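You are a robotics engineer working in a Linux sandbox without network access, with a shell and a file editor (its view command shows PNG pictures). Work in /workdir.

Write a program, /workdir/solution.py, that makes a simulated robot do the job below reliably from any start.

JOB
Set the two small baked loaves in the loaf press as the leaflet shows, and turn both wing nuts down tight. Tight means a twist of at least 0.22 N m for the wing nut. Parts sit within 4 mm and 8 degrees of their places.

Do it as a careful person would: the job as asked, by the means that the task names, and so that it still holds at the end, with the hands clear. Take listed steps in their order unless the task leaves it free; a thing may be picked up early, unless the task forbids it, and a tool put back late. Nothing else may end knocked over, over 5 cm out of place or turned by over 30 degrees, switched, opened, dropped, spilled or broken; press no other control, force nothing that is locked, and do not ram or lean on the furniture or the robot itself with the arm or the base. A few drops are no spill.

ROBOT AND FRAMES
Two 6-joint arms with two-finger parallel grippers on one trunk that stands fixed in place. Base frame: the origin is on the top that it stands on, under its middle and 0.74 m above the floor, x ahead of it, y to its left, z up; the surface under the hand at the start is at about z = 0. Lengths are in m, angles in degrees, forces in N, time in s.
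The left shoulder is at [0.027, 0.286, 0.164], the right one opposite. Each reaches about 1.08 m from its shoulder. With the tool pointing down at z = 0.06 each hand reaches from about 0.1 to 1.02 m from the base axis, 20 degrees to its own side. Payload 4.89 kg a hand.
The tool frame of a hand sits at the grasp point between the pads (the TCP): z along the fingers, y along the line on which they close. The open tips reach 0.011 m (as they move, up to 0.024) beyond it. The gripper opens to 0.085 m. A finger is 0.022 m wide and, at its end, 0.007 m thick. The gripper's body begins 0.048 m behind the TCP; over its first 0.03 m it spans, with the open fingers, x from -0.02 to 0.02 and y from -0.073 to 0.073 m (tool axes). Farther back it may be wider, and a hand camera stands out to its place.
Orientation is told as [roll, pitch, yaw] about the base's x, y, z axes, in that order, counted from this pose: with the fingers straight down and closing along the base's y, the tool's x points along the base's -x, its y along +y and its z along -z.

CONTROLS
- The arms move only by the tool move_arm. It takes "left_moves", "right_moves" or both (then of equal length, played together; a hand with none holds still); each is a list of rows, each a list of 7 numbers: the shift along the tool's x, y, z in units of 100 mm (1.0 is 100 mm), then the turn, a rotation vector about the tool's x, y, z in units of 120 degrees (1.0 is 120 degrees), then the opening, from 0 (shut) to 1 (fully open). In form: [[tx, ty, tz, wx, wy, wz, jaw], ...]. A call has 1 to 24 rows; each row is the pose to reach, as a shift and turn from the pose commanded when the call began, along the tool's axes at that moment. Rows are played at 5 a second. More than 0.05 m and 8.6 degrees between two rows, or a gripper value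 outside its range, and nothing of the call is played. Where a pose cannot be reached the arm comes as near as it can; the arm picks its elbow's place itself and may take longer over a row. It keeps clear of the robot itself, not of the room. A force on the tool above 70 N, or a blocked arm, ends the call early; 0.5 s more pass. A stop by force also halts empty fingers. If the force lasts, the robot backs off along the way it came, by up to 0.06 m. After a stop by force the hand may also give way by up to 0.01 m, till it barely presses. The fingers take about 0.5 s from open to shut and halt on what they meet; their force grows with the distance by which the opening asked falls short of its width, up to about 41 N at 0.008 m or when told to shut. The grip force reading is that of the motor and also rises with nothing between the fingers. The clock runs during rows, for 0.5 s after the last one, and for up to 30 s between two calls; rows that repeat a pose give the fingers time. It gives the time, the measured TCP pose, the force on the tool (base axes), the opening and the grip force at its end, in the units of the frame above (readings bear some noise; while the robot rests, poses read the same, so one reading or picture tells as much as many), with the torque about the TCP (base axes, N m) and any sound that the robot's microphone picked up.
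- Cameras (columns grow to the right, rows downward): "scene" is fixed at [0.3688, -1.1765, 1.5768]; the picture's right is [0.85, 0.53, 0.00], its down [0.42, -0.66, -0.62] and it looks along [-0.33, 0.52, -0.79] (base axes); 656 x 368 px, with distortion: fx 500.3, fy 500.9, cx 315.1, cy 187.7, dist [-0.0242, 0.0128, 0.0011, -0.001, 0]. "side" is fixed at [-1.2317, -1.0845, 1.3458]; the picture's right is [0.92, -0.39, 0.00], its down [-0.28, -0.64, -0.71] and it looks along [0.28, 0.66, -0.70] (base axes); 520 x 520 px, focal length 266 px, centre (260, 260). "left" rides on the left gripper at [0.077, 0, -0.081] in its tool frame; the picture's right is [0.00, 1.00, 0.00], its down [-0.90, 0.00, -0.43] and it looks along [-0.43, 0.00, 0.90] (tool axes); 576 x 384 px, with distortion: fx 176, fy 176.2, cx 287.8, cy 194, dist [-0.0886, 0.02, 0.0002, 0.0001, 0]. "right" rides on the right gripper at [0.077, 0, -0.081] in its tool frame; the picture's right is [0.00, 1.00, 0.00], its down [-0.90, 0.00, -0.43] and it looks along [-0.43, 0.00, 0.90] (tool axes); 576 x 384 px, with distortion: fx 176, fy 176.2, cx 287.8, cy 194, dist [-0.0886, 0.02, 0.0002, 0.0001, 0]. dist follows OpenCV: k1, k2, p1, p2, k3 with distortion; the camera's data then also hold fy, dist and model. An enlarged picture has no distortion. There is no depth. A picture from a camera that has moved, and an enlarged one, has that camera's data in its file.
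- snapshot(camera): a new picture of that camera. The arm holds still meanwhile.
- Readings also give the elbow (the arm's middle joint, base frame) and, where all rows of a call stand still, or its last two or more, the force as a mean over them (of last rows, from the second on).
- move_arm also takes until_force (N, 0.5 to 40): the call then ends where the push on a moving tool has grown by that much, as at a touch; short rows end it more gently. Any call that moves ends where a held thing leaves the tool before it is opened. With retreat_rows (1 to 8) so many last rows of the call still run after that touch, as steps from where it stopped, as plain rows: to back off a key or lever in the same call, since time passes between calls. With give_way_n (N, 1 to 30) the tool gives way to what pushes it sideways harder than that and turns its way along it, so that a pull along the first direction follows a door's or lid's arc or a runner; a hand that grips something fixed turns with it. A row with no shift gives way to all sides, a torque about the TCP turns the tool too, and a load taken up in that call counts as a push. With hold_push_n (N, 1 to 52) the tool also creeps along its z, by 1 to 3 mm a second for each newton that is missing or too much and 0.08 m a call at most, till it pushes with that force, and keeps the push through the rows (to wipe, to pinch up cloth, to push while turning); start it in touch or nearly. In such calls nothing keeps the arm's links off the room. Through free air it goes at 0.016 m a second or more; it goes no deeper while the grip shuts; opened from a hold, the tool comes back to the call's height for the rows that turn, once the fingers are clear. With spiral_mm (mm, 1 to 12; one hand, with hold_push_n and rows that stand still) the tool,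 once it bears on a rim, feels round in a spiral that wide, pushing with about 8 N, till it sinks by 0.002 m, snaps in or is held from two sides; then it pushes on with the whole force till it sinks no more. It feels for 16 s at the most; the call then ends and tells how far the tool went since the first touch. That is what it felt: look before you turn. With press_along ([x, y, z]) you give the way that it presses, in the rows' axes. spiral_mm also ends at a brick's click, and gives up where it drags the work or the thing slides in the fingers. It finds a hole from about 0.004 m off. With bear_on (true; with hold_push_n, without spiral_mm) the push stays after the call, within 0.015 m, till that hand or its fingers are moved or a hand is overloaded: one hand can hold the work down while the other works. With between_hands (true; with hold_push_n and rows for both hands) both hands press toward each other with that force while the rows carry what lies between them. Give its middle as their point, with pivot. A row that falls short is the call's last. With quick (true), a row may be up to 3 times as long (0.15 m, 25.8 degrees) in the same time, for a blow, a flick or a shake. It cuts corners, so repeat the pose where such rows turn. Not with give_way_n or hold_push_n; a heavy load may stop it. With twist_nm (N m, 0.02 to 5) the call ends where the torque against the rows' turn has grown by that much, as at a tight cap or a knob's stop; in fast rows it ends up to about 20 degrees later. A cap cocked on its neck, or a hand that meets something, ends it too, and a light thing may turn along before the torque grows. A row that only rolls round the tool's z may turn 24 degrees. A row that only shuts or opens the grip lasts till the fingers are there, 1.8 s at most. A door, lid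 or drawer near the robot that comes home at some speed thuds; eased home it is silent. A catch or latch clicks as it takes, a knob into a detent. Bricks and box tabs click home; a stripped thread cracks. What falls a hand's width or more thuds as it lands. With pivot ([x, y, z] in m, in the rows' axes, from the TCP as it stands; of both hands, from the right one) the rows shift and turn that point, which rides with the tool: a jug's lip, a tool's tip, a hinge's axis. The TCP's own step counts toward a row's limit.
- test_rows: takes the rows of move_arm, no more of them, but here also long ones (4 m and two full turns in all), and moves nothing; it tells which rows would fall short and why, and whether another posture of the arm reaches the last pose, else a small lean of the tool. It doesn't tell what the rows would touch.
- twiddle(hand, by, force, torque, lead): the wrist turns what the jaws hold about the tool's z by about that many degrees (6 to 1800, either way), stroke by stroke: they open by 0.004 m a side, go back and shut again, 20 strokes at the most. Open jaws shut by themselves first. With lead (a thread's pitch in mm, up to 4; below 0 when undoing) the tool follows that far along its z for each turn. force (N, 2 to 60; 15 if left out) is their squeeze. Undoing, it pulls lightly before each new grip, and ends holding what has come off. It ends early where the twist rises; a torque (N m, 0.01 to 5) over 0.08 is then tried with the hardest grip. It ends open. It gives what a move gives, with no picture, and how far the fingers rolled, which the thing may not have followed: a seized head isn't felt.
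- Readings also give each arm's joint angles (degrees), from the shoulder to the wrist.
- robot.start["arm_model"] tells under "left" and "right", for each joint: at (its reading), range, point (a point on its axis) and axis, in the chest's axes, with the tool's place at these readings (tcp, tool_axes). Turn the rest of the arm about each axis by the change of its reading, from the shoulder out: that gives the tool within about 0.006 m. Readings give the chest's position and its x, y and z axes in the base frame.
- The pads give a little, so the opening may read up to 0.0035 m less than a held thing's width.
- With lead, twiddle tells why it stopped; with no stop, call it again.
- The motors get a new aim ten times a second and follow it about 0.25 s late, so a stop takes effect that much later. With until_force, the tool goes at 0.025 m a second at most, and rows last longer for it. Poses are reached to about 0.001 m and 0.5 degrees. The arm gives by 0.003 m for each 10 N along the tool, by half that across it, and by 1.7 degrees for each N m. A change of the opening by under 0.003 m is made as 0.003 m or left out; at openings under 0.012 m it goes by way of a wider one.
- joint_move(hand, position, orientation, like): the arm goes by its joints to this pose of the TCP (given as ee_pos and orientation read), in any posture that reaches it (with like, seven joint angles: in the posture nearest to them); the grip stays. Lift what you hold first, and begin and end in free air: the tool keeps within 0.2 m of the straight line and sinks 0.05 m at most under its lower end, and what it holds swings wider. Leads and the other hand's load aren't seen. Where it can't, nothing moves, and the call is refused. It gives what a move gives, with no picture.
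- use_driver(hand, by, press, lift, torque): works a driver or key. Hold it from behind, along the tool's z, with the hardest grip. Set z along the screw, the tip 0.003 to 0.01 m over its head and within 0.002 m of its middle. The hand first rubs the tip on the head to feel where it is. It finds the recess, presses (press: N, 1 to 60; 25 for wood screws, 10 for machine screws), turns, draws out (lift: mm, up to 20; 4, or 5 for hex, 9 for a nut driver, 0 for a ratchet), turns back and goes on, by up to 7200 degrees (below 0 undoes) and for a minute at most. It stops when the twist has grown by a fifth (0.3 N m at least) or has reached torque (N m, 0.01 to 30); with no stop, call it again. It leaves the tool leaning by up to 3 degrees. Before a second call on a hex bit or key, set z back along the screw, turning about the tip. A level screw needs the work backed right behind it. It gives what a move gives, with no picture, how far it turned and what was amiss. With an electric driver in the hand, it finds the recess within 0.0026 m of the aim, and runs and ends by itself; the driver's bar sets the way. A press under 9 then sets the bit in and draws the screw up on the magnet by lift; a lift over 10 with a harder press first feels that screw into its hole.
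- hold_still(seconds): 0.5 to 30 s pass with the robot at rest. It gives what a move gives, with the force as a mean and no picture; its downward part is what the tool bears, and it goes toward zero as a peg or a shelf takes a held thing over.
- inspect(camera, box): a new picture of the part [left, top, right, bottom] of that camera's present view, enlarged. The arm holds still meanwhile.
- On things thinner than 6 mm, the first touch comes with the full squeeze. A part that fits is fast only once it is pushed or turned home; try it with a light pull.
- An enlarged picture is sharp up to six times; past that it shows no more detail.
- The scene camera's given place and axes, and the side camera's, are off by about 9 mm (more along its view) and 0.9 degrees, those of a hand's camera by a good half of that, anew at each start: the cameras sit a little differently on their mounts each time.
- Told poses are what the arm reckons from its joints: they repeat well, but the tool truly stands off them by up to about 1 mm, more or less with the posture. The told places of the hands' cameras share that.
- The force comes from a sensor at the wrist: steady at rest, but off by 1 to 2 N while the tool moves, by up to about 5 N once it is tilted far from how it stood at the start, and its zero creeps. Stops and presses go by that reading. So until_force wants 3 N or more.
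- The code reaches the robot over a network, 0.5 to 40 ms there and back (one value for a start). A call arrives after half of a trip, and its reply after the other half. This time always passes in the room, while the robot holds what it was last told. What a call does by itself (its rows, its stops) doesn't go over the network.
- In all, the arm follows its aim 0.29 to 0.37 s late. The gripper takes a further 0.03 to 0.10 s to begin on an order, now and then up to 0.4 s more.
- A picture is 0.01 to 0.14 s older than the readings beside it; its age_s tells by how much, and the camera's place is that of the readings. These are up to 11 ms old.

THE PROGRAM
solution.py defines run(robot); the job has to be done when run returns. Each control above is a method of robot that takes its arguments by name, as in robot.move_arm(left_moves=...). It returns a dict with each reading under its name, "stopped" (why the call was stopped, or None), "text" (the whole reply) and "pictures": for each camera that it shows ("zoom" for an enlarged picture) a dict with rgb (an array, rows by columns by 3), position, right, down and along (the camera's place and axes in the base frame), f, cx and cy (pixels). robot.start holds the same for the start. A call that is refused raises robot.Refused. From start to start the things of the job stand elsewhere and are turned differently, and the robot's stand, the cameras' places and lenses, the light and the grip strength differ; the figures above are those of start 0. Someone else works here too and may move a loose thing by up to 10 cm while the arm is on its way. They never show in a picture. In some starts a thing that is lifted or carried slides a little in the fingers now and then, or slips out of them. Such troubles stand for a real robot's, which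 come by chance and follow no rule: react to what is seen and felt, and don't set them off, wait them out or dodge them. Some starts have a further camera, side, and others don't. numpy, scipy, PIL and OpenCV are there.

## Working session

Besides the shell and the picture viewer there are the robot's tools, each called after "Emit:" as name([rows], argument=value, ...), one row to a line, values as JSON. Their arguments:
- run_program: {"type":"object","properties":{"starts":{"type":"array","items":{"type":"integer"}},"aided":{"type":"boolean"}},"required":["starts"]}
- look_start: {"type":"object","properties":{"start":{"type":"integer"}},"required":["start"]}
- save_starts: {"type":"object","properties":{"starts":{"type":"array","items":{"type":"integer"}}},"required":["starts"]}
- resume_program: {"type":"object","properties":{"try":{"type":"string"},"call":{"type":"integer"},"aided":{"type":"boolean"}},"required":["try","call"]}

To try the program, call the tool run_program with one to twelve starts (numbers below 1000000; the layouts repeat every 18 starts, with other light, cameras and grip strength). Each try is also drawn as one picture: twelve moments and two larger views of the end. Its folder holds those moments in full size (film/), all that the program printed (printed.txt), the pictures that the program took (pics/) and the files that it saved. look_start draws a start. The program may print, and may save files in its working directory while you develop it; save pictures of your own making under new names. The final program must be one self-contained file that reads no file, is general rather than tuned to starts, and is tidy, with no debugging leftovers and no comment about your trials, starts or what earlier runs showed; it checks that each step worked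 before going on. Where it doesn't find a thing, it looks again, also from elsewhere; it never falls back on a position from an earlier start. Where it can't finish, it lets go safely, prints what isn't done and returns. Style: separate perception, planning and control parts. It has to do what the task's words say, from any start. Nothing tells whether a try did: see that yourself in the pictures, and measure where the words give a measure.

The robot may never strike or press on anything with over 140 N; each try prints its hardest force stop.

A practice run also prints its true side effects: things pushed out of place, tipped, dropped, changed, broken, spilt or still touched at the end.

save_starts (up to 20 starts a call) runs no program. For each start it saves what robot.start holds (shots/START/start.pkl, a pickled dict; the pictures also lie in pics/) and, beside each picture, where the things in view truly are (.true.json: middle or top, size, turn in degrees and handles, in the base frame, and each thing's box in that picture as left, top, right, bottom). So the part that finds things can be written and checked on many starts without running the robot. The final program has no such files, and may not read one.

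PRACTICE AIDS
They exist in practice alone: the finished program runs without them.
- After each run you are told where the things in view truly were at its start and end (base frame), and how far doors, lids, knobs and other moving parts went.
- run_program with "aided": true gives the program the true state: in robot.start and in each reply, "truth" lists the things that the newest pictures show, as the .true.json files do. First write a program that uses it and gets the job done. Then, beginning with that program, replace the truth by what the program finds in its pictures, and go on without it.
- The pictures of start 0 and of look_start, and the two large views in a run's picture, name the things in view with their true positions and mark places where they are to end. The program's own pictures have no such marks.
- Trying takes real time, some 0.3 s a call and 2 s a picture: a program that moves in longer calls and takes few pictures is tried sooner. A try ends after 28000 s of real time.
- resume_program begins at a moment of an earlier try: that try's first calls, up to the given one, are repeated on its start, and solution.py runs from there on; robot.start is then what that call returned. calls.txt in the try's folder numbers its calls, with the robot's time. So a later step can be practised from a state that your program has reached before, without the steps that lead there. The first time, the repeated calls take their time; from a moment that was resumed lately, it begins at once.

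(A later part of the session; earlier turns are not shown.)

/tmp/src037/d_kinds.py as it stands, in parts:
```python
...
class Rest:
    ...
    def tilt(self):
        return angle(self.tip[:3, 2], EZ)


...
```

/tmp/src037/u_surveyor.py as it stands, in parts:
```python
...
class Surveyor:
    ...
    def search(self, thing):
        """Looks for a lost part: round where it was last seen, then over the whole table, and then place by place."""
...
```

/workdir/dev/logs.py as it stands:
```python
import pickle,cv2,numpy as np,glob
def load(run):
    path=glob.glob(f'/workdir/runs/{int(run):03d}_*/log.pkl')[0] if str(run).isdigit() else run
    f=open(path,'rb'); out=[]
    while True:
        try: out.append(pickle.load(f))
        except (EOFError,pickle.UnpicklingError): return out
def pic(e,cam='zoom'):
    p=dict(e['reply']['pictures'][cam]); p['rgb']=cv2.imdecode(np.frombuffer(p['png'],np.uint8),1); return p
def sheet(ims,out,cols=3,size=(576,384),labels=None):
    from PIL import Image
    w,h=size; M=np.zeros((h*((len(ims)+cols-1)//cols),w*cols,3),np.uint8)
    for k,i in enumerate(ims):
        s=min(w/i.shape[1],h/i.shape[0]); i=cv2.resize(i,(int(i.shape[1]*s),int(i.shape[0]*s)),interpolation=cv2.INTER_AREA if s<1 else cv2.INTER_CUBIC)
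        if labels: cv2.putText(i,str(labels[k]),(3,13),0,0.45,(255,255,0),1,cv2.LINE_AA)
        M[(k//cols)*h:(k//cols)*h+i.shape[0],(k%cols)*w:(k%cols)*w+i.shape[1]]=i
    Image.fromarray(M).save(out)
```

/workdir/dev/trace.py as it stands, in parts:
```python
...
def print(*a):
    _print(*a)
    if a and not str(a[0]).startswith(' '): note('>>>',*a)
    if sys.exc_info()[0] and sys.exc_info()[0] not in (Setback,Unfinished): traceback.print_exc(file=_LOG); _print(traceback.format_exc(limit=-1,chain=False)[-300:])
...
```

```bash
cd /workdir && cat dev/trace.py dev/stuck.py dev/pics.py; cat src/d_kinds.py
```

```text
import time,sys,pickle,traceback
_R=[None]; _LOG=open('notes.txt','w')
def note(*a,loud=False):
    t=_R[0].last.get('t',0) if _R[0] else 0
    line=f"{t:5.0f} #{_R[0].n} "+' '.join(str(x) for x in a); _LOG.write(line+'\n'); _LOG.flush()
np.set_printoptions(precision=1,suppress=True,linewidth=200)
NAMES={'base':'base','bar':'bar','mould':'mould','plate':'plate','loaf':'baked loaf','spacer':'spacer','washer':'washer','wing nut':'nut'}
def true_err(kind,T):
    tr=[t for t in _R[0].truth if NAMES[kind.name] in t['name'] and 'leaflet' not in t['name']]
    if not tr: return '-'
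    m=transform(T,kind.middle); c=min(tr,key=lambda t:np.linalg.norm(m-t['centre']))
    tilt=angle(T[:3,2],EZ); tilt=min(tilt,180-tilt) if kind.flips else tilt
    return f"err{(m-c['centre'])*1e3} yaw{(heading(T[:3,0])-c['yaw']+90)%180-90 if kind.turns==2 else 0:.1f} tilt{tilt:.1f}/{c['tilt']}"
def wrap(cls,name,before=None,after=None):
    f=getattr(cls,name)
    def g(self,*a,**k):
        if before: before(self,*a,**k)
        r=f(self,*a,**k)
        if after: after(self,r,*a,**k)
        return r
    setattr(cls,name,g)
_FITS=open('fits.pkl','wb')
def _fitted(s,r,thing,views,guess,reach,hold):
    who=sys._getframe(2).f_code.co_name; v=views[0]
    pickle.dump(dict(n=_R[0].n-1,who=who,kind=thing.kind.name,guess=guess,pose=r.pose,score=r.score,seen=r.seen,reach=reach,hold=hold,cam=v.camera,tool=v.tool,f=v.f,centre=v.centre,green=v.green,nviews=len(views),things=[(t.kind.name,t.pose,t is thing) for t in s.known()],leaflet=s.leaflet,board=s.board),_FITS); _FITS.flush()
    if not(who=='_measure_hold' and reach>3*MM) and who!='<genexpr>': note('  fit',who,thing.kind.name,f'{r.score:.2f} seen{r.seen:.2f} d',difference(r.pose,guess)*np.r_[[1e3]*3,[57.3]*3],true_err(thing.kind,r.pose))
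wrap(Scene,'fitted',after=_fitted)
wrap(Handler,'pick',before=lambda s,t:note('PICK DRAG',t.hand,t.thing.middle*1e3,round(heading(t.trail[0][:3,0])),'->',t.trail[-1][:3,3]*1e3,round(heading(t.trail[-1][:3,0])),f'cost {t.cost:.1f} tilt {angle(t.pick.tool[:3,2],-EZ):.0f}') if isinstance(t,Drag) else note('PICK',t.thing.kind.name,t.hand,t.thing.middle*1e3,f'cost {t.grip.cost:.1f}+{t.pick.cost:.1f}+{t.place.cost:.1f} tilt {angle(t.pick.tool[:3,2],-EZ):.0f}/{angle(t.place.tool[:3,2],-EZ):.0f}','STAGE'*(t.seat.host is None)),
     after=lambda s,r,t:note('  held gap',round(s.arms.gap(s.hand)*1e3,1),'N',s.arms.squeeze(s.hand),'F',s.arms.force(s.hand)))
wrap(Handler,'_measure_hold',before=lambda s,v:setattr(s,'_b',s.mover.load.in_hand),after=lambda s,r,v:note('  in hand d',difference(s.mover.load.in_hand,s._b)*np.r_[[1e3]*3,[57.3]*3]))
wrap(Handler,'unload',before=lambda s:note('UNLOAD'))
_tl=top_likeness
def top_likeness(*a):
    r=_tl(*a); note(f'  likeness {r:.2f}'); return r
wrap(Mover,'feel',before=lambda s,h,*a:setattr(s,'_f',s.arms.force(h)),after=lambda s,r,h,T,*a:note('  feel',r,'left',(s.arms.pose(h)-T)[:3,3]*1e3,'dF',s.arms.force(h)-s._f))
wrap(Mover,'rehearses',after=lambda s,r,t:r or note('  rehearsal fails',t.thing.kind.name,t.hand,round(t.cost,1)))
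wrap(Arms,'can_play',after=lambda s,r,h,p:r or note('  cannot play',_R[0].text[:150]))
wrap(Surveyor,'search',before=lambda s,t:note('SEARCH',t.kind.name,None if t.pose is None else t.middle*1e3),after=lambda s,r,t:note('  found',t.middle*1e3,true_err(t.kind,t.pose)))
wrap(Surveyor,'_examine',before=lambda s,t:note('  EXAMINE',t.middle*1e3,true_err(t.kind,t.pose)))
wrap(Scene,'lose',before=lambda s,t:sys._getframe(2).f_code.co_name=='_find_lost' and note('  GONE',t.kind.name,t.middle*1e3))
wrap(Surveyor,'refresh',before=lambda s:note('REFRESH'),after=lambda s,r:note('  lost',[t.kind.name for t in s.scene.things if t.lost]))
wrap(Surveyor,'survey',after=lambda s,r:note('SURVEYED',[t.kind.name for t in s.scene.things if t.lost],[(s.cameras[h].mount-s.cameras[h].told_mount)[:3,3]*1e3 for h in HANDS]))
wrap(Screwing,'_look',after=lambda s,r:note('  nut height',round(s.height*1e3,1),'yaw',round(s.yaw),true_err(NUT,s.nut.pose)))
wrap(Screwing,'_turn',after=lambda s,r,g,a,b,step,**k:step<20 and note('  turn',round(a),round(b),k or '',(r or '')[-30:],'tw',s.arms.torque(s.handler.hand)[2],'F',s.arms.force(s.handler.hand),'h',round(s.height*1e3,1),'gap',round(s.arms.gap(s.handler.hand)*1e3,1)))
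_print=print
def print(*a):
    _print(*a)
    if a and not str(a[0]).startswith(' '): note('>>>',*a)
    if sys.exc_info()[0] and sys.exc_info()[0] not in (Setback,Unfinished): traceback.print_exc(file=_LOG); _print(traceback.format_exc(limit=-1,chain=False)[-300:])
_run=run
def run(robot):
    t0=time.time(); _R[0]=robot=Recorder(robot)
    try: _run(robot)
    except Exception: traceback.print_exc(file=_LOG); _print(traceback.format_exc(limit=-1,chain=False)[-300:])
    note('END real',round(time.time()-t0))
"""state_at(run, n): the scene and the arms as they were at call n"""
import sys,pickle
exec(open('/workdir/dev/sv.py').read())
from logs import load,pic
KN={k.name:k for k in KINDS}
def state_at(run,n):
    L=load(f'/workdir/runs/{run}/log.pkl'); f=open(f'/workdir/runs/{run}/fits.pkl','rb'); F=None
    while True:
        try: x=pickle.load(f)
        except Exception: break
        if x['n']>n: break
        F=x
    r=FakeRobot(); r.start=dict(L[0]['reply']); r.start['pictures']={c:pic(L[0],c) for c in r.start['pictures']}
    r.test_rows=lambda **k:{'text':'every row is in reach'}; r.Refused=KeyboardInterrupt
    job=Job(r); S=job.scene; S.board,S.leaflet=F['board'],F['leaflet']
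    for k,T,_ in F['things']: S.record([t for t in S.of_kind(KN[k]) if t.lost][0],T)
    while 'left_ee_pos' not in L[n]['reply']: n-=1
    job.arms.reading=L[n]['reply']; job.arms.aim={h:job.arms.pose(h) for h in HANDS}; job.arms.opening={h:min(job.arms.gap(h),.085) for h in HANDS}
    return job
def state_at_find(run,n):
    """as state_at, with the parts as the last search up to call n had them"""
    job=state_at(run,n); f=open(f'/workdir/runs/{run}/finds.pkl','rb'); F=None
    while True:
        try: x=pickle.load(f)
        except Exception: break
        if x['n']>n: break
        F=x
    for t,(k,T,lost,placed,_) in zip(job.scene.things,F['things']): t.pose,t.lost,t.placed=T,T is None,placed
    job.scene.pegs=[Solid(p,PEG_SOLID.half,PEG_SOLID.radius) for p in F['pegs']]
    return job
"""pics.py RUNDIR n1 n2 ...: sheet of the zoom pictures at these calls (or range a-b), with last fits drawn"""
import sys; sys.path.insert(0,'/workdir/dev')
from logs import *
exec(open('/workdir/solution.py').read().split('class Recorder')[0])
import pickle
run=sys.argv[1]; L=load(f'/workdir/runs/{run}/log.pkl'); want=[]
draw='-n' not in sys.argv
for a in sys.argv[2:]:
    if a=='-n': continue
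    want+=list(range(int(a.split('-')[0]),int(a.split('-')[-1])+1))
F=[]; f=open(f'/workdir/runs/{run}/fits.pkl','rb')
while True:
    try: F.append(pickle.load(f))
    except Exception: break
KN={k.name:k for k in KINDS}; ims=[];lab=[]
for n in want:
    if n<len(L) and 'zoom' in L[n]['reply'].get('pictures',{}):
        im=pic(L[n])['rgb'].copy(); im=cv2.resize(im,None,fx=1,fy=1); best={}
        for q in F:
            if q['n']==n and (q['kind'] not in best or q['score']>best[q['kind']]['score']+0.06): best[q['kind']]=q
        for q in best.values() if draw else ():
            v=View(im,q['f'],q['centre'],np.eye(4),q['cam']); P,_=KN[q['kind']].shape.outline(transform(inverse(q['pose']),v.eye))
            for p in v.project(transform(q['pose'],P))[0]: cv2.circle(im,(int(p[0]*8),int(p[1]*8)),6,(255,0,255),-1,cv2.LINE_AA,3)
        ims.append(im); lab.append(f"{n} "+' '.join(f"{q['kind']} {q['score']:.2f}" for q in best.values()))
sheet(ims,'/tmp/s.png',cols=3 if len(ims)>4 else 2,size=(528,352) if len(ims)>4 else (720,480),labels=lab)


def box_solid(length, width, bottom, top, x=0.0, y=0.0, radius=0.0):
    middle, size = MM * np.array([x, y, (bottom + top) / 2]), MM * np.array([length, width, top - bottom])
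    return Solid(shift(*middle), size / 2, radius * MM)


def drum_solid(diameter, bottom, top, x=0.0):
    return box_solid(diameter, diameter, bottom, top, x, radius=diameter / 2)


@dataclass
class Rest:
    """A way in which a part can lie on a level floor."""
    tip: np.ndarray         # its turn from upright
    period: float           # the turn about the vertical that brings it to the same look
    usual: bool = True
    rolls: bool = False     # whether it may also have rolled about its own z
    raised: float = 0.0     # the height of a holder under it

    @property
    def tilt(self):
        return angle(self.tip[:3, 2], EZ)


@dataclass
class Kind:
    name: str
    count: int
    material: str
    shape: Shape
    solids: list
    rests: list
    turns: int              # how many turns about its z leave it looking the same
    least_score: float      # a right fit to a close view scores more than this
    flips: bool = False     # whether it is the same upside down
    yaw_step: float = 15.0  # how finely its turn has to be guessed before a fit
    walls: Shape = None     # if it is hollow
    colour_level: float = 0.7  # the share of its height at which its colour shows best from above
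    teeters: tuple = ()     # tilts from which it falls upright, for standing it up with a less steep hand

    def __post_init__(self):
        corners = self.shape.corners
        self.middle = (corners.min(0) + corners.max(0)) / 2
        self.radius = np.linalg.norm(corners - self.middle, axis=1).max()
        self.skin = np.vstack([corners, self.shape.samples[:, :3]])
        spacing = np.clip(self.radius / 14, 2 * MM, 7 * MM)
        self.surface = sparse(np.vstack([self.skin, self.shape.face_points()]), spacing)
        masses = [solid.half.prod() for solid in self.solids]
        self.centre = np.average([solid.frame[:3, 3] for solid in self.solids], 0, masses)
        self.flip = shift(z=2 * self.middle[2]) @ turn(EX, 180)
        flips = [np.eye(4), self.flip][:1 + self.flips]
        self.symmetries = np.array([turn(EZ, 360 * k / self.turns) @ flip for flip in flips for k in range(self.turns)])

    @property
    def is_round(self):
        return self.turns > 2

    @property
    def tint(self):
        """The material that tells it from the table, from which wooden parts differ only by being yellower."""
        return "yellow wood" if self.material == "wood" else self.material

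    @property
    def landings(self):
        """The ways in which it may be let go on a level floor."""
        steady = [rest for rest in self.rests if rest.usual and not rest.raised]
        return steady + [Rest(tip, 360) for tip in self.teeters]

    def landed(self, T):
        """The pose in which it comes to rest when it is let go on a level floor."""
        if not any(5 < angle(T[:3, 2], EZ) < angle(tip[:3, 2], EZ) + 10 for tip in self.teeters):
            return T
        points = transform(T, self.skin)
        pivot = points[points[:, 2].argmin()]
        return shift(*pivot) @ aligning(T[:3, 2], EZ) @ shift(*-pivot) @ T

    def is_alike(self, A, B):
        """Whether it looks about the same in two poses."""
        return any(distance(A, T) < 4 * MM and turn_between(A, T) < 10 for T in B @ self.symmetries)

    def lying(self, rest, yaw):
        """Its pose in a rest with its middle at the origin."""
        return turn(EZ, yaw) @ rest.tip @ shift(*-self.middle)


UPRIGHT = np.eye(4)
BASE = Kind("base", 1, "blue", base_shape(),
            [box_solid(290, 100, 0, SEAT_Z)] + [box_solid(*ridge) for ridge in RIDGES]
            + [drum_solid(*size, x) for x in (-STUD_X, STUD_X)
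               for size in ((15, SEAT_Z, SHOULDER_Z), (8, SHOULDER_Z, STUD_TOP_Z))],
            [Rest(UPRIGHT, 180)], turns=2, least_score=0.38, yaw_step=3)
BAR = Kind("bar", 1, "wood", bar_shape(), [box_solid(284, 32, 0, 14)],
           [Rest(UPRIGHT, 180), Rest(turn(EX, 90), 180, usual=False)],
           turns=2, least_score=0.55, flips=True, yaw_step=2)
MOULD = Kind("mould", 2, "grey", mould_shape(),
             [box_solid(92, 3, 0, 54, y=y) for y in (-27.5, 27.5)]
             + [box_solid(3, 58, 0, 54, x=x) for x in (-44.5, 44.5)] + [box_solid(92, 58, 0, 3)],
             [Rest(UPRIGHT, 180), Rest(turn(EX, 180), 180, usual=False)]
             + [Rest(turn(axis, tip), 180, usual=False) for axis in (EX, EY) for tip in (-90, 90)],
             turns=2, least_score=0.38, yaw_step=7.5, walls=mould_walls(), colour_level=1)
PLATE = Kind("plate", 2, "grey", plate_shape(), [box_solid(83, 49, 0, 8), drum_solid(16, 8, 29)],
             [Rest(UPRIGHT, 180), Rest(turn(EX, 131), 360, usual=False), Rest(turn(EY, 149), 360, usual=False),
              Rest(turn(EX, 180), 180, usual=False)],
             turns=2, least_score=0.4, yaw_step=7.5, teeters=(turn(EX, 50), turn(EY, 60)))
LOAF = Kind("loaf", 2, "crust", Shape(3 * MM).add_solid(block(82, 48, 0, 40, inset=5.5), 5.5 * MM, creases=False),
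            [box_solid(82, 48, 0, 40, radius=5)],
            [Rest(UPRIGHT, 180), Rest(turn(EX, 90), 180, usual=False), Rest(turn(EY, 90), 180, usual=False)],
            turns=2, least_score=0.33, flips=True, yaw_step=7.5)
SPACER = Kind("spacer", 2, "wood", tube_shape(32, 17.3, 30, 2.5 * MM), [drum_solid(32, 0, 30)],
              [Rest(UPRIGHT, 0), Rest(turn(EX, 90), 180, rolls=True)],
              turns=24, least_score=0.5, flips=True, yaw_step=22.5)
WASHER = Kind("washer", 2, "grey", tube_shape(24, 8.8, 4, 2 * MM), [drum_solid(24, 0, 4)],
              [Rest(UPRIGHT, 0, raised=8 * MM), Rest(UPRIGHT, 0)], turns=24, least_score=0.5, flips=True)
NUT = Kind("wing nut", 2, "grey", nut_shape(), [drum_solid(17, 0, 12), box_solid(42, 3.7, 4, 21)],
           [Rest(UPRIGHT, 180), Rest(turn(EX, 90), 360, rolls=True), Rest(turn(EX, 124), 360, usual=False)],
           turns=2, least_score=0.52, yaw_step=20, teeters=(turn(EX, 26),))
KINDS = (BASE, BAR, MOULD, PLATE, LOAF, SPACER, WASHER, NUT)

BOARD_SHAPE = Shape(12 * MM).add_solid(block(680, 310, 0, 12, inset=1), 1 * MM, creases=False)
BOARD_SOLID = box_solid(680, 310, 0, 12)
PEG_SOLID = drum_solid(13, 12, 25)
LEAFLET_SHAPE = Shape(12 * MM).add_solid(block(420, 326, -0.5, 0.5, y=163), creases=False)
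LEAFLET_SOLID = box_solid(424, 332, -150, 4, y=163)
LEAFLET_BEHIND_BOARD = shift(y=0.164) @ turn(EX, 54)
WALL_SOLID = box_solid(3000, 400, 0, 1200, y=200)  # with the window sill that stands out from it
WALL_BEHIND_BOARD = shift(y=0.36)


@dataclass(eq=False)
class Thing:
    kind: Kind
    pose: np.ndarray = None  # where it is, or was last seen
    lost: bool = False
    placed: bool = False
    refuted: tuple = ()      # poses in which a close look has not shown it

    @property
    def middle(self):
        return transform(self.pose, self.kind.middle)

    def resting_belief(self):
        """How far a closer look may correct the pose of the part where it rests."""
        if abs(self.pose[2, 2]) > 0.9995:
            return belief([3 * MM, 3 * MM, 0.15 * MM], [FIXED, FIXED, 20])
        if abs(self.pose[2, 2]) < 0.03:
            return resting_belief(self.pose, True, any(rest.rolls for rest in self.kind.rests), 3 * MM)
        return belief([3 * MM, 3 * MM, 0.4 * MM], [1.5, 1.5, 5])

    def solids(self):
        return [solid.at(self.pose) for solid in self.kind.solids]
```

```bash
cd /workdir && cat > /tmp/st.py <<'E'
import glob,re,collections,numpy as np
rows=collections.defaultdict(list); host=collections.defaultdict(list)
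for f in sorted(glob.glob('runs/0[23]*_start*/notes.txt')):
    run=f.split('/')[1]
    if int(run[:3])<29: continue
    L=open(f).read().splitlines(); kind=None; feels=[]; hs=[]
    for l in L:
        m=re.search(r'PICK (\w+(?: nut)?) ',l)
        if m: kind=m.group(1); feels=[]; hs=[]
        if 'held gap' in l: feels=[]
        m=re.search(r'feel (True|False) left \[([^\]]*)\]',l)
        if m: feels.append((m.group(1),float(m.group(2).split()[2])))
        m=re.search(r'fit measure_host (\w+) ([\d.]+) seen([\d.]+) d \[([^\]]*)\] err\[([^\]]*)\]',l)
        if m:
            e=np.array(m.group(5).split(),float); hs.append(e); host[kind,m.group(1)].append((np.hypot(*e[:2]),e[2],float(m.group(2)),float(m.group(3)),run,l.split()[1]))
        m=re.search(r'fit finds_seated (\w+(?: nut)?) ([\d.]+) seen([\d.]+) d \[([^\]]*)\] err\[([^\]]*)\].*tilt([\d.]+)/(\d+)',l)
        if m and feels: rows[m.group(1)].append((feels[-1][1],feels[-1][0],len(feels),float(m.group(2)),np.array(m.group(5).split(),float),int(m.group(7)),run,l.split()[1]))
for k,v in rows.items():
    print(k,len(v),'n probes',collections.Counter(min(x[2],6) for x in v),'touch',sum(x[1]=='True' for x in v))
    print('  highest',[(x[0],x[1][0],x[3],x[4][2],x[5],x[6][:3]+x[6][9:],x[7]) for x in sorted(v,key=lambda x:-x[0])[:7]])
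    print('  lowest score',[(x[3],x[0],x[4][2],x[5],x[6][:3]+x[6][9:],x[7]) for x in sorted(v,key=lambda x:x[3])[:6]])
for k,v in host.items():
    a=np.array([x[0] for x in v]); print(k,len(v),'xy err pct50/90/99',np.percentile(a,[50,90,99]).round(1),[(round(x[0],1),x[2],x[3],x[4][:3]+x[4][9:],x[5]) for x in sorted(v,key=lambda x:-x[0])[:5]])
E
python3 /tmp/st.py | sed 's/np.float64//g'; python3 dev/pics.py 039_start176 454 457 469 426
```

```text
mould 152 n probes Counter({1: 78, 2: 51, 4: 8, 6: 8, 5: 4, 3: 3}) touch 133
  highest [(3.4, 'T', 0.69, (-0.6), 0, '036157', '#662'), (3.3, 'T', 0.67, (0.8), 0, '036157', '#299'), (3.1, 'T', 0.7, (0.7), 0, '03093', '#157'), (3.1, 'T', 0.62, (-3.3), 3, '035142', '#538'), (2.9, 'T', 0.73, (1.0), 0, '03093', '#197'), (2.9, 'T', 0.67, (0.4), 0, '036142', '#275'), (2.8, 'T', 0.57, (-0.8), 0, '036158', '#367')]
  lowest score [(0.57, 2.8, (-0.8), 0, '036158', '#367'), (0.62, 3.1, (-3.3), 3, '035142', '#538'), (0.64, 2.0, (0.2), 0, '02977', '#196'), (0.64, 1.2, (0.7), 0, '034149', '#191'), (0.64, 1.2, (-0.4), 0, '036126', '#324'), (0.65, 2.1, (-0.1), 0, '036159', '#503')]
loaf 139 n probes Counter({1: 139}) touch 0
  highest [(1.0, 'F', 0.75, (0.1), 0, '035150', '#226'), (0.8, 'F', 0.62, (0.2), 0, '035158', '#270'), (0.7, 'F', 0.43, (0.9), 0, '033128', '#477'), (0.6, 'F', 0.51, (-0.2), 0, '033131', '#331'), (0.6, 'F', 0.74, (-0.2), 0, '035150', '#263'), (0.5, 'F', 0.49, (1.5), 0, '033129', '#226'), (0.5, 'F', 0.65, (1.0), 0, '033133', '#207')]
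  lowest score [(0.37, -0.5, (0.3), 0, '034149', '#227'), (0.41, -0.2, (0.6), 0, '033128', '#293'), (0.43, 0.7, (0.9), 0, '033128', '#477'), (0.43, -0.2, (-3.9), 3, '035142', '#611'), (0.43, 0.1, (-0.5), 0, '037162', '#228'), (0.43, -0.2, (0.5), 0, '037165', '#272')]
plate 138 n probes Counter({1: 129, 6: 6, 3: 2, 4: 1}) touch 1
  highest [(3.1, 'T', 0.58, (-5.2), 7, '039176', '#470'), (1.0, 'F', 0.63, (-0.4), 0, '02977', '#352'), (0.8, 'F', 0.73, (-1.4), 0, '03098', '#539'), (0.7, 'F', 0.62, (-1.3), 0, '033127', '#329'), (0.7, 'F', 0.65, (-0.8), 0, '033135', '#330'), (0.7, 'F', 0.65, (0.6), 0, '034138', '#376'), (0.7, 'F', 0.68, (-0.8), 0, '034145', '#441')]
  lowest score [(0.52, -0.2, (-0.1), 0, '033131', '#393'), (0.53, 0.1, (-0.1), 0, '033133', '#273'), (0.54, -0.1, (0.1), 0, '033127', '#298'), (0.55, 0.0, (-0.8), 0, '034140', '#357'), (0.56, -0.1, (-0.6), 0, '033128', '#567'), (0.57, -0.1, (1.3), 0, '033136', '#449')]
spacer 141 n probes Counter({1: 139, 6: 2}) touch 1
  highest [(2.8, 'T', 0.5, (-1.2), 9, '039176', '#1074'), (0.7, 'F', 0.87, (1.3), 0, '030100', '#339'), (0.6, 'F', 0.91, (0.5), 0, '02988', '#442'), (0.6, 'F', 0.9, (0.3), 0, '030100', '#371'), (0.6, 'F', 0.91, (0.1), 0, '03090', '#445'), (0.6, 'F', 0.87, (0.1), 0, '035155', '#368'), (0.5, 'F', 0.87, (-0.3), 0, '02989', '#426')]
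  lowest score [(0.5, 2.8, (-1.2), 9, '039176', '#1074'), (0.82, -0.1, (2.7), 0, '033126', '#452'), (0.82, -0.5, (-0.5), 0, '035155', '#335'), (0.83, -0.1, (-0.3), 0, '02979', '#504'), (0.84, 0.0, (-0.0), 0, '035154', '#383'), (0.85, -0.1, (-0.1), 0, '03095', '#468')]
bar 69 n probes Counter({1: 61, 3: 3, 2: 2, 4: 1, 5: 1, 6: 1}) touch 54
  highest [(4.6, 'T', 0.78, (-4.0), 2, '037162', '#487'), (4.6, 'T', 0.76, (-2.8), 2, '039176', '#1118'), (4.3, 'T', 0.85, (-0.1), 0, '037171', '#626'), (3.4, 'T', 0.82, (-0.3), 0, '034143', '#400'), (3.0, 'T', 0.82, (-0.2), 0, '033126', '#484'), (3.0, 'T', 0.91, (0.2), 0, '033129', '#426'), (3.0, 'T', 0.92, (0.7), 0, '037167', '#503')]
  lowest score [(0.76, 4.6, (-2.8), 2, '039176', '#1118'), (0.77, 1.9, (0.2), 0, '034148', '#523'), (0.78, 1.7, (0.3), 0, '033130', '#512'), (0.78, 4.6, (-4.0), 2, '037162', '#487'), (0.79, 1.5, (0.4), 0, '02976', '#596'), (0.79, 1.0, (0.7), 0, '037166', '#567')]
washer 131 n probes Counter({1: 124, 3: 5, 2: 2}) touch 10
  highest [(0.9, 'F', 0.89, (-0.8), 0, '034141', '#607'), (0.9, 'F', 0.9, (-1.1), 0, '034143', '#462'), (0.9, 'T', 0.09, (104.7), 116, '039178', '#3281'), (0.9, 'T', 0.25, (104.7), 116, '039178', '#3290'), (0.9, 'T', 0.1, (104.4), 116, '039178', '#3302'), (0.9, 'T', 0.09, (104.3), 116, '039178', '#3311'), (0.8, 'T', 0.86, (-0.2), 0, '02987', '#541')]
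  lowest score [(0.09, -0.2, (95.3), 0, '039174', '#3070'), (0.09, 0.9, (104.7), 116, '039178', '#3281'), (0.09, 0.9, (104.3), 116, '039178', '#3311'), (0.1, 0.9, (104.4), 116, '039178', '#3302'), (0.15, -0.2, (95.5), 0, '039174', '#3079'), (0.25, 0.9, (104.7), 116, '039178', '#3290')]
wing nut 123 n probes Counter({1: 116, 2: 6, 4: 1}) touch 120
  highest [(2.1, 'T', 0.81, (-0.3), 0, '037171', '#839'), (1.5, 'T', 0.86, (-0.0), 0, '02977', '#661'), (1.5, 'T', 0.85, (-0.8), 0, '034139', '#702'), (1.4, 'T', 0.86, (-0.3), 0, '03094', '#695'), (1.4, 'T', 0.83, (-0.2), 0, '03095', '#689'), (1.4, 'T', 0.82, (0.0), 0, '037166', '#660'), (1.3, 'T', 0.87, (0.4), 0, '033129', '#669')]
  lowest score [(0.78, 1.0, (0.4), 0, '033133', '#1203'), (0.79, 0.9, (-0.1), 0, '02979', '#628'), (0.79, 0.5, (0.2), 0, '033128', '#791'), (0.8, 0.7, (-0.2), 0, '033127', '#548'), (0.8, 0.7, (-0.0), 0, '033133', '#1297'), (0.8, 0.8, (0.2), 0, '033136', '#937')]
('mould', 'base') 124 xy err pct50/90/99 [1.  2.  3.2] [((3.3), 0.57, 0.08, '02989', '#140'), ((3.2), 0.6, 0.09, '02976', '#202'), ((2.9), 0.66, 0.07, '02977', '#168'), ((2.7), 0.75, 0.05, '02988', '#228'), ((2.7), 0.58, 0.06, '02977', '#165')]
('loaf', 'mould') 278 xy err pct50/90/99 [0.9 1.8 2.9] [((3.7), 0.53, 0.32, '033130', '#259'), ((3.4), 0.64, 0.32, '033130', '#255'), ((2.9), 0.0, 0.0, '037169', '#232'), ((2.9), 0.63, 0.3, '035153', '#267'), ((2.8), 0.64, 0.33, '030100', '#193')]
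('plate', 'mould') 282 xy err pct50/90/99 [0.8 1.5 2.8] [((3.4), 0.66, 0.41, '039176', '#458'), ((3.3), 0.68, 0.34, '035158', '#362'), ((3.0), 0.56, 0.45, '035142', '#636'), ((2.7), 0.9, 0.18, '039176', '#455'), ((2.5), 0.41, 0.36, '035142', '#633')]
('spacer', 'plate') 299 xy err pct50/90/99 [0.8 2.  4.6] [((5.7), 0.35, 0.37, '039176', '#592'), ((5.4), 0.7, 0.53, '02987', '#431'), ((4.6), 0.33, 0.52, '039176', '#683'), ((4.6), 0.37, 0.27, '039176', '#595'), ((4.6), 0.42, 0.42, '039176', '#686')]
('bar', 'base') 139 xy err pct50/90/99 [0.6 1.2 1.5] [((2.0), 0.58, 0.07, '034143', '#391'), ((1.5), 0.5, 0.08, '035153', '#618'), ((1.4), 0.65, 0.09, '035161', '#387'), ((1.4), 0.77, 0.08, '039174', '#465'), ((1.4), 0.5, 0.08, '033135', '#421')]
('washer', 'base') 250 xy err pct50/90/99 [0.6 1.2 1.8] [((1.9), 0.78, 0.04, '034143', '#456'), ((1.8), 0.86, 0.1, '02987', '#563'), ((1.8), 0.86, 0.09, '034143', '#453'), ((1.7), 0.86, 0.02, '02987', '#566'), ((1.7), 0.65, 0.26, '034147', '#501')]
('wing nut', 'base') 776 xy err pct50/90/99 [0.7 1.3 2.2] [((3.1), 0.49, 0.34, '037169', '#676'), ((2.9), 0.47, 0.34, '037142', '#877'), ((2.9), 0.43, 0.33, '033131', '#788'), ((2.4), 0.5, 0.35, '033129', '#858'), ((2.4), 0.53, 0.26, '034139', '#835')]
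(None, 'base') 19 xy err pct50/90/99 [0.6 1.6 2. ] [((2.1), 0.65, 0.57, '034143', '#93'), ((1.9), 0.61, 0.54, '037171', '#92'), ((1.5), 0.66, 0.61, '035161', '#93'), ((1.1), 0.69, 0.62, '03099', '#92'), ((1.1), 0.6, 0.62, '035155', '#93')]
('base', 'base') 24 xy err pct50/90/99 [1.  1.6 2.4] [((2.6), 0.47, 0.58, '036157', '#147'), ((1.9), 0.63, 0.54, '036141', '#172'), ((1.7), 0.7, 0.51, '034141', '#172'), ((1.4), 0.62, 0.59, '03093', '#119'), ((1.3), 0.6, 0.52, '036142', '#119')]
('DRAG', 'base') 7 xy err pct50/90/99 [0.7 1.3 1.6] [((1.7), 0.66, 0.61, '039174', '#167'), ((1.1), 0.64, 0.59, '034145', '#227'), ((0.9), 0.67, 0.62, '034138', '#167'), ((0.7), 0.56, 0.54, '036126', '#174'), ((0.6), 0.67, 0.65, '033134', '#167')]
```

View /tmp/s.png

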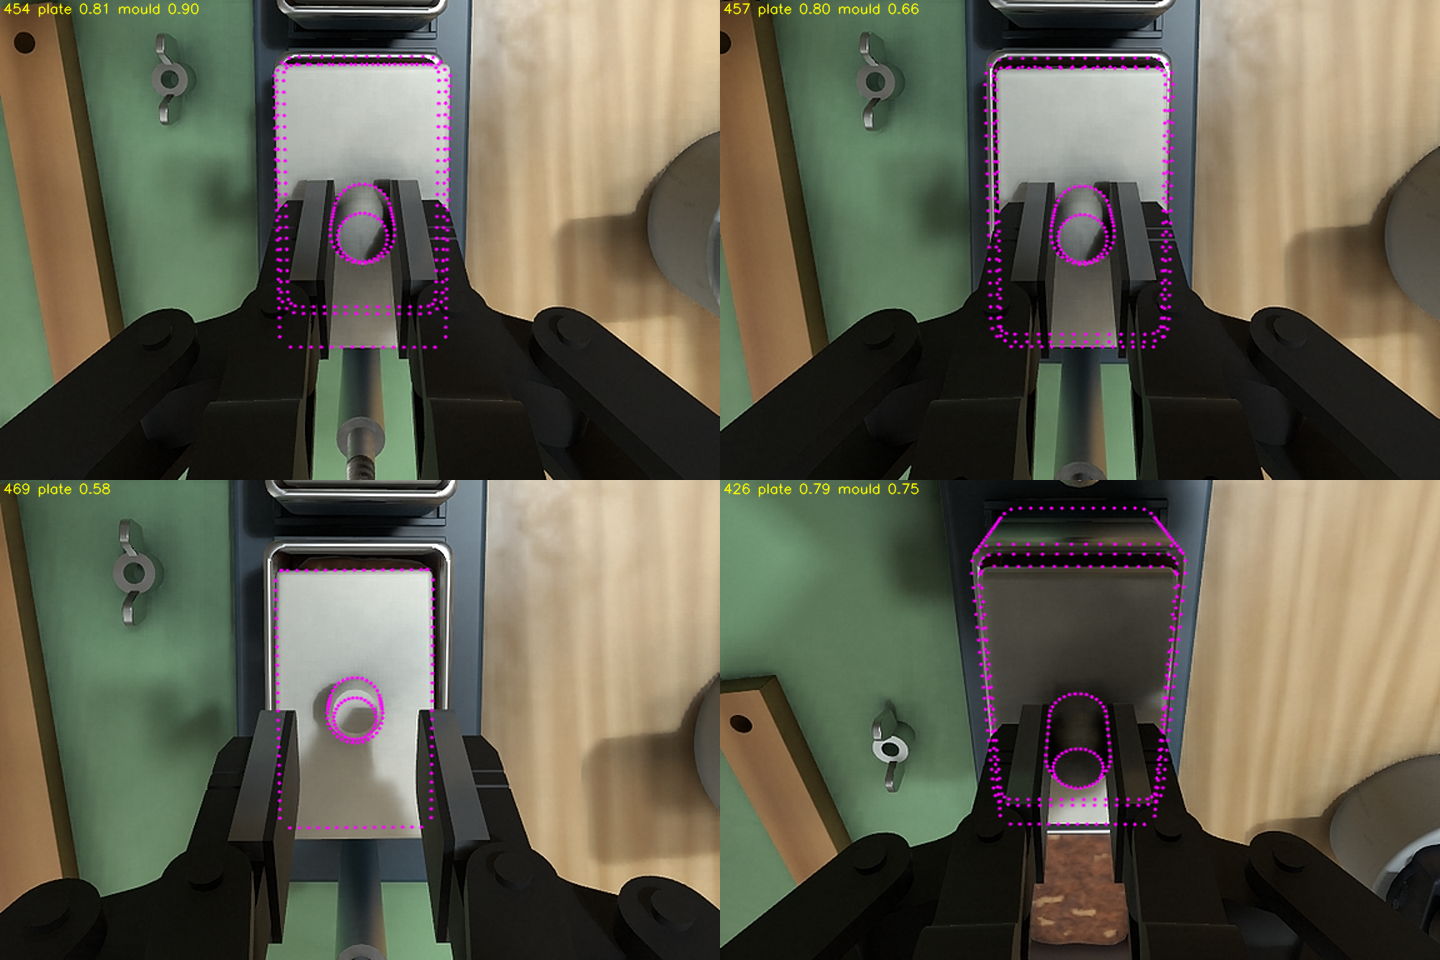

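```bash
cd /workdir; cat dev/forceridge.py dev/upto4.py; cat src/s_arms.py
```

```text
_steps=Job._steps
Job._steps=lambda s:_steps(s)[:3]
_ins=Handler._insert; _fs=Handler.finds_seated; _n=[0,False]
def _insert(s,seat,release,probes):
    if seat.kind is MOULD and seat.host is not None and _n[0]==sum(m.placed for m in s.scene.of_kind(MOULD)):
        _n[0]+=1; _n[1]=True
        off=[(4,0),(0,4),(3,-3),(0,0),(-4,0),(0,-3)][int(s.arms.reading['t']*10)%6]; note('FORCE RIDGE',off)
        s.arms.go(s.hand,moved(release,seat.pose[:3,:3]@[off[0]*MM,off[1]*MM,9*MM]))
        s.mover.feel(s.hand,moved(release,seat.pose[:3,:3]@[off[0]*MM,off[1]*MM,0]),4,2*MM)
        return True
    return _ins(s,seat,release,probes)
def _finds(s,seat,thing):
    if _n[1]: _n[1]=False; return False
    return _fs(s,seat,thing)
Handler._insert=_insert; Handler.finds_seated=_finds
_steps=Job._steps
Job._steps=lambda s:_steps(s)[:5]


# ======================================================================================
# Control: moving the arms and taking pictures
# ======================================================================================

class Setback(Exception):
    """Something has not worked out, and may be tried again."""


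class Unfinished(Exception):
    """A step of the job cannot be done."""


class Arms:
    """Both arms. Keeps the latest readings, and the poses and openings that were commanded."""
    ROWS_PER_CALL, RESUMPTIONS = 24, 6

    def __init__(self, robot):
        self.robot, self.reading = robot, robot.start
        self.aim = {hand: self.pose(hand) for hand in HANDS}
        self.opening = {hand: min(self.gap(hand), FULL_OPENING) for hand in HANDS}

    def pose(self, hand):
        rotation = Rotation.from_euler("xyz", self.reading[f"{hand}_orientation"], degrees=True).as_matrix()
        return pose(rotation, self.reading[f"{hand}_ee_pos"]) @ DOWN

    def gap(self, hand):
        return self.reading[f"{hand}_finger_gap"]

    def squeeze(self, hand):
        return self.reading[f"{hand}_grip_force"]

    def force(self, hand):
        return np.array(self.reading[f"{hand}_contact_force"])

    def torque(self, hand):
        return np.array(self.reading[f"{hand}_ft_torque"])

    def play(self, hand, path, **options):
        """Plays a list of tool poses. Returns why it was stopped, or None.

        The robot may take a light grip for a lost one; the move then goes on.
        """
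        resumptions = 0
        while path:
            calls = -(-len(path) // self.ROWS_PER_CALL)
            rows = path[:len(path) // calls]
            stopped, done = self._call(hand, rows, options), len(rows)
            if stopped:
                resumptions += 1
                if "left the tool" not in stopped or self.opening[hand] == 0 or resumptions > self.RESUMPTIONS:
                    return stopped
                aim = self.aim[hand]
                done = np.argmin([distance(T, aim) / ROW_STEP + turn_between(T, aim) / ROW_TURN for T in rows])
            path = path[done:]
        return None

    def can_play(self, hand, path):
        """Whether the robot itself expects to reach each of a few poses, one after the other."""
        try:
            reply = self.robot.test_rows(**self._rows(hand, path))
        except self.robot.Refused:
            return True
        return "every row is in reach" in reply["text"]

    def _call(self, hand, path, options):
        try:
            self.reading = self.robot.move_arm(**self._rows(hand, path), **options)
        except self.robot.Refused as refusal:
            raise Setback(f"the robot refused a move: {refusal}") from refusal
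        stopped, now = self.reading["stopped"], self.pose(hand)
        slack = 1 if "out of reach" in self.reading["text"] else 4
        if stopped and "on the row's line" in stopped:
            self.aim[hand] = nearest_on_path([self.aim[hand]] + path, now)
        elif stopped or "hold_push_n" in options:
            self.aim[hand] = now
        elif distance(now, path[-1]) > 3 * MM * slack or turn_between(now, path[-1]) > 1.5 * slack:
            self.aim[hand] = now
            raise Setback(f"the {hand} hand fell short of its aim")
        else:
            self.aim[hand] = path[-1]
        return stopped

    def _rows(self, hand, path):
        """The rows for a list of tool poses. Their turns count on past a half turn, as the wrist does."""
        rows, turned = [], np.zeros(3)
        for T in path:
            step = inverse(self.aim[hand]) @ T
            vector = np.degrees(rotation_vector(step))
            same_turns = [vector + laps * 360 * unit(vector) for laps in (0, -1, 1)]
            turned = min(same_turns, key=lambda same: np.linalg.norm(same - turned))
            rows.append(np.r_[step[:3, 3] / 0.1, turned / 120, self.opening[hand] / FULL_OPENING].tolist())
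        return {f"{hand}_moves": rows}

    def go(self, hand, target, step=0.03, **options):
        """Moves the tool straight to a pose."""
        return self.play(hand, straight(self.aim[hand], target, step), **options)

    def set_jaws(self, hand, opening):
        self.opening[hand] = float(np.clip(opening, 0, FULL_OPENING))
        return self.play(hand, [self.aim[hand]])

    def rest(self, seconds=0.5):
        self.reading = self.robot.hold_still(seconds=seconds)

    def settle(self, hand):
        """Lets a free hand come to rest, and corrects the record of its commanded pose."""
        self.rest()
        self.aim[hand] = blend(self.aim[hand], self.pose(hand), [0.4])[0]


class HandCamera:
    """The camera on one hand, with the mount that places it on the tool."""
    SHARP_ZOOM = 6

    def __init__(self, arms, hand):
        self.arms, self.hand = arms, hand
        picture = arms.robot.start["pictures"][hand]
        self.size = np.array(picture["rgb"].shape[1::-1])
        fx, fy = picture["f"], picture.get("fy", picture["f"])
        self.lens = np.array([[fx, 0, picture["cx"]], [0, fy, picture["cy"]], [0, 0, 1]])
        self.distortion = np.array(picture.get("dist", np.zeros(5)), float)
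        self.mount = inverse(arms.pose(hand)) @ pose(self._told_axes(picture), picture["position"])
        self.told_mount, self.green = self.mount, np.array(PLAIN_GREEN)

    @staticmethod
    def _told_axes(picture):
        return Rotation.from_matrix(np.array([picture["right"], picture["down"], picture["along"]]).T).as_matrix()

    def enlarge(self, middle, zoom):
        """A view of the part of the picture round a pixel."""
        half = self.size / 2 / np.clip(zoom, 1, self.SHARP_ZOOM)
        middle = np.clip(middle, half, self.size - half)
        box = np.round(np.r_[middle - half, middle + half]).astype(int).tolist()
        picture = self.arms.robot.inspect(camera=self.hand, box=box)["pictures"]["zoom"]
        tool = pose(self._told_axes(picture) @ self.told_mount[:3, :3].T, self.arms.pose(self.hand)[:3, 3])
        return View(picture["rgb"], picture["f"], (picture["cx"] - 0.5, picture["cy"] - 0.5), tool, self.mount)

    def _pixel_box(self, points, border):
        local = transform(inverse(self.arms.pose(self.hand) @ self.mount), points)
        local[:, 2] = np.maximum(local[:, 2], 0.02)
        local[:, :2] = np.clip(local[:, :2], -2 * local[:, 2:], 2 * local[:, 2:])
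        pixels = cv2.projectPoints(local, np.zeros(3), np.zeros(3), self.lens, self.distortion)[0][:, 0]
        return np.clip(pixels.min(0) - border, 0, self.size), np.clip(pixels.max(0) + border, 0, self.size)

    def look_at(self, points, tiles=1):
        """The most enlarged view that shows all the points, stitched from tiles x tiles pictures."""
        low, high = self._pixel_box(points, border=5)
        span = np.maximum(high - low, 1) / tiles
        zoom = (self.size / (span + 6 * (tiles > 1))).min()
        views = [self.enlarge(low + span * (np.array(place) + 0.5), zoom) for place in np.ndindex(tiles, tiles)]
        view = views[0] if tiles == 1 else stitched(views)
        view.green = self.green
        view.add_screen(hand_shape(round(self.arms.gap(self.hand), 3)), view.tool)
        return view
```

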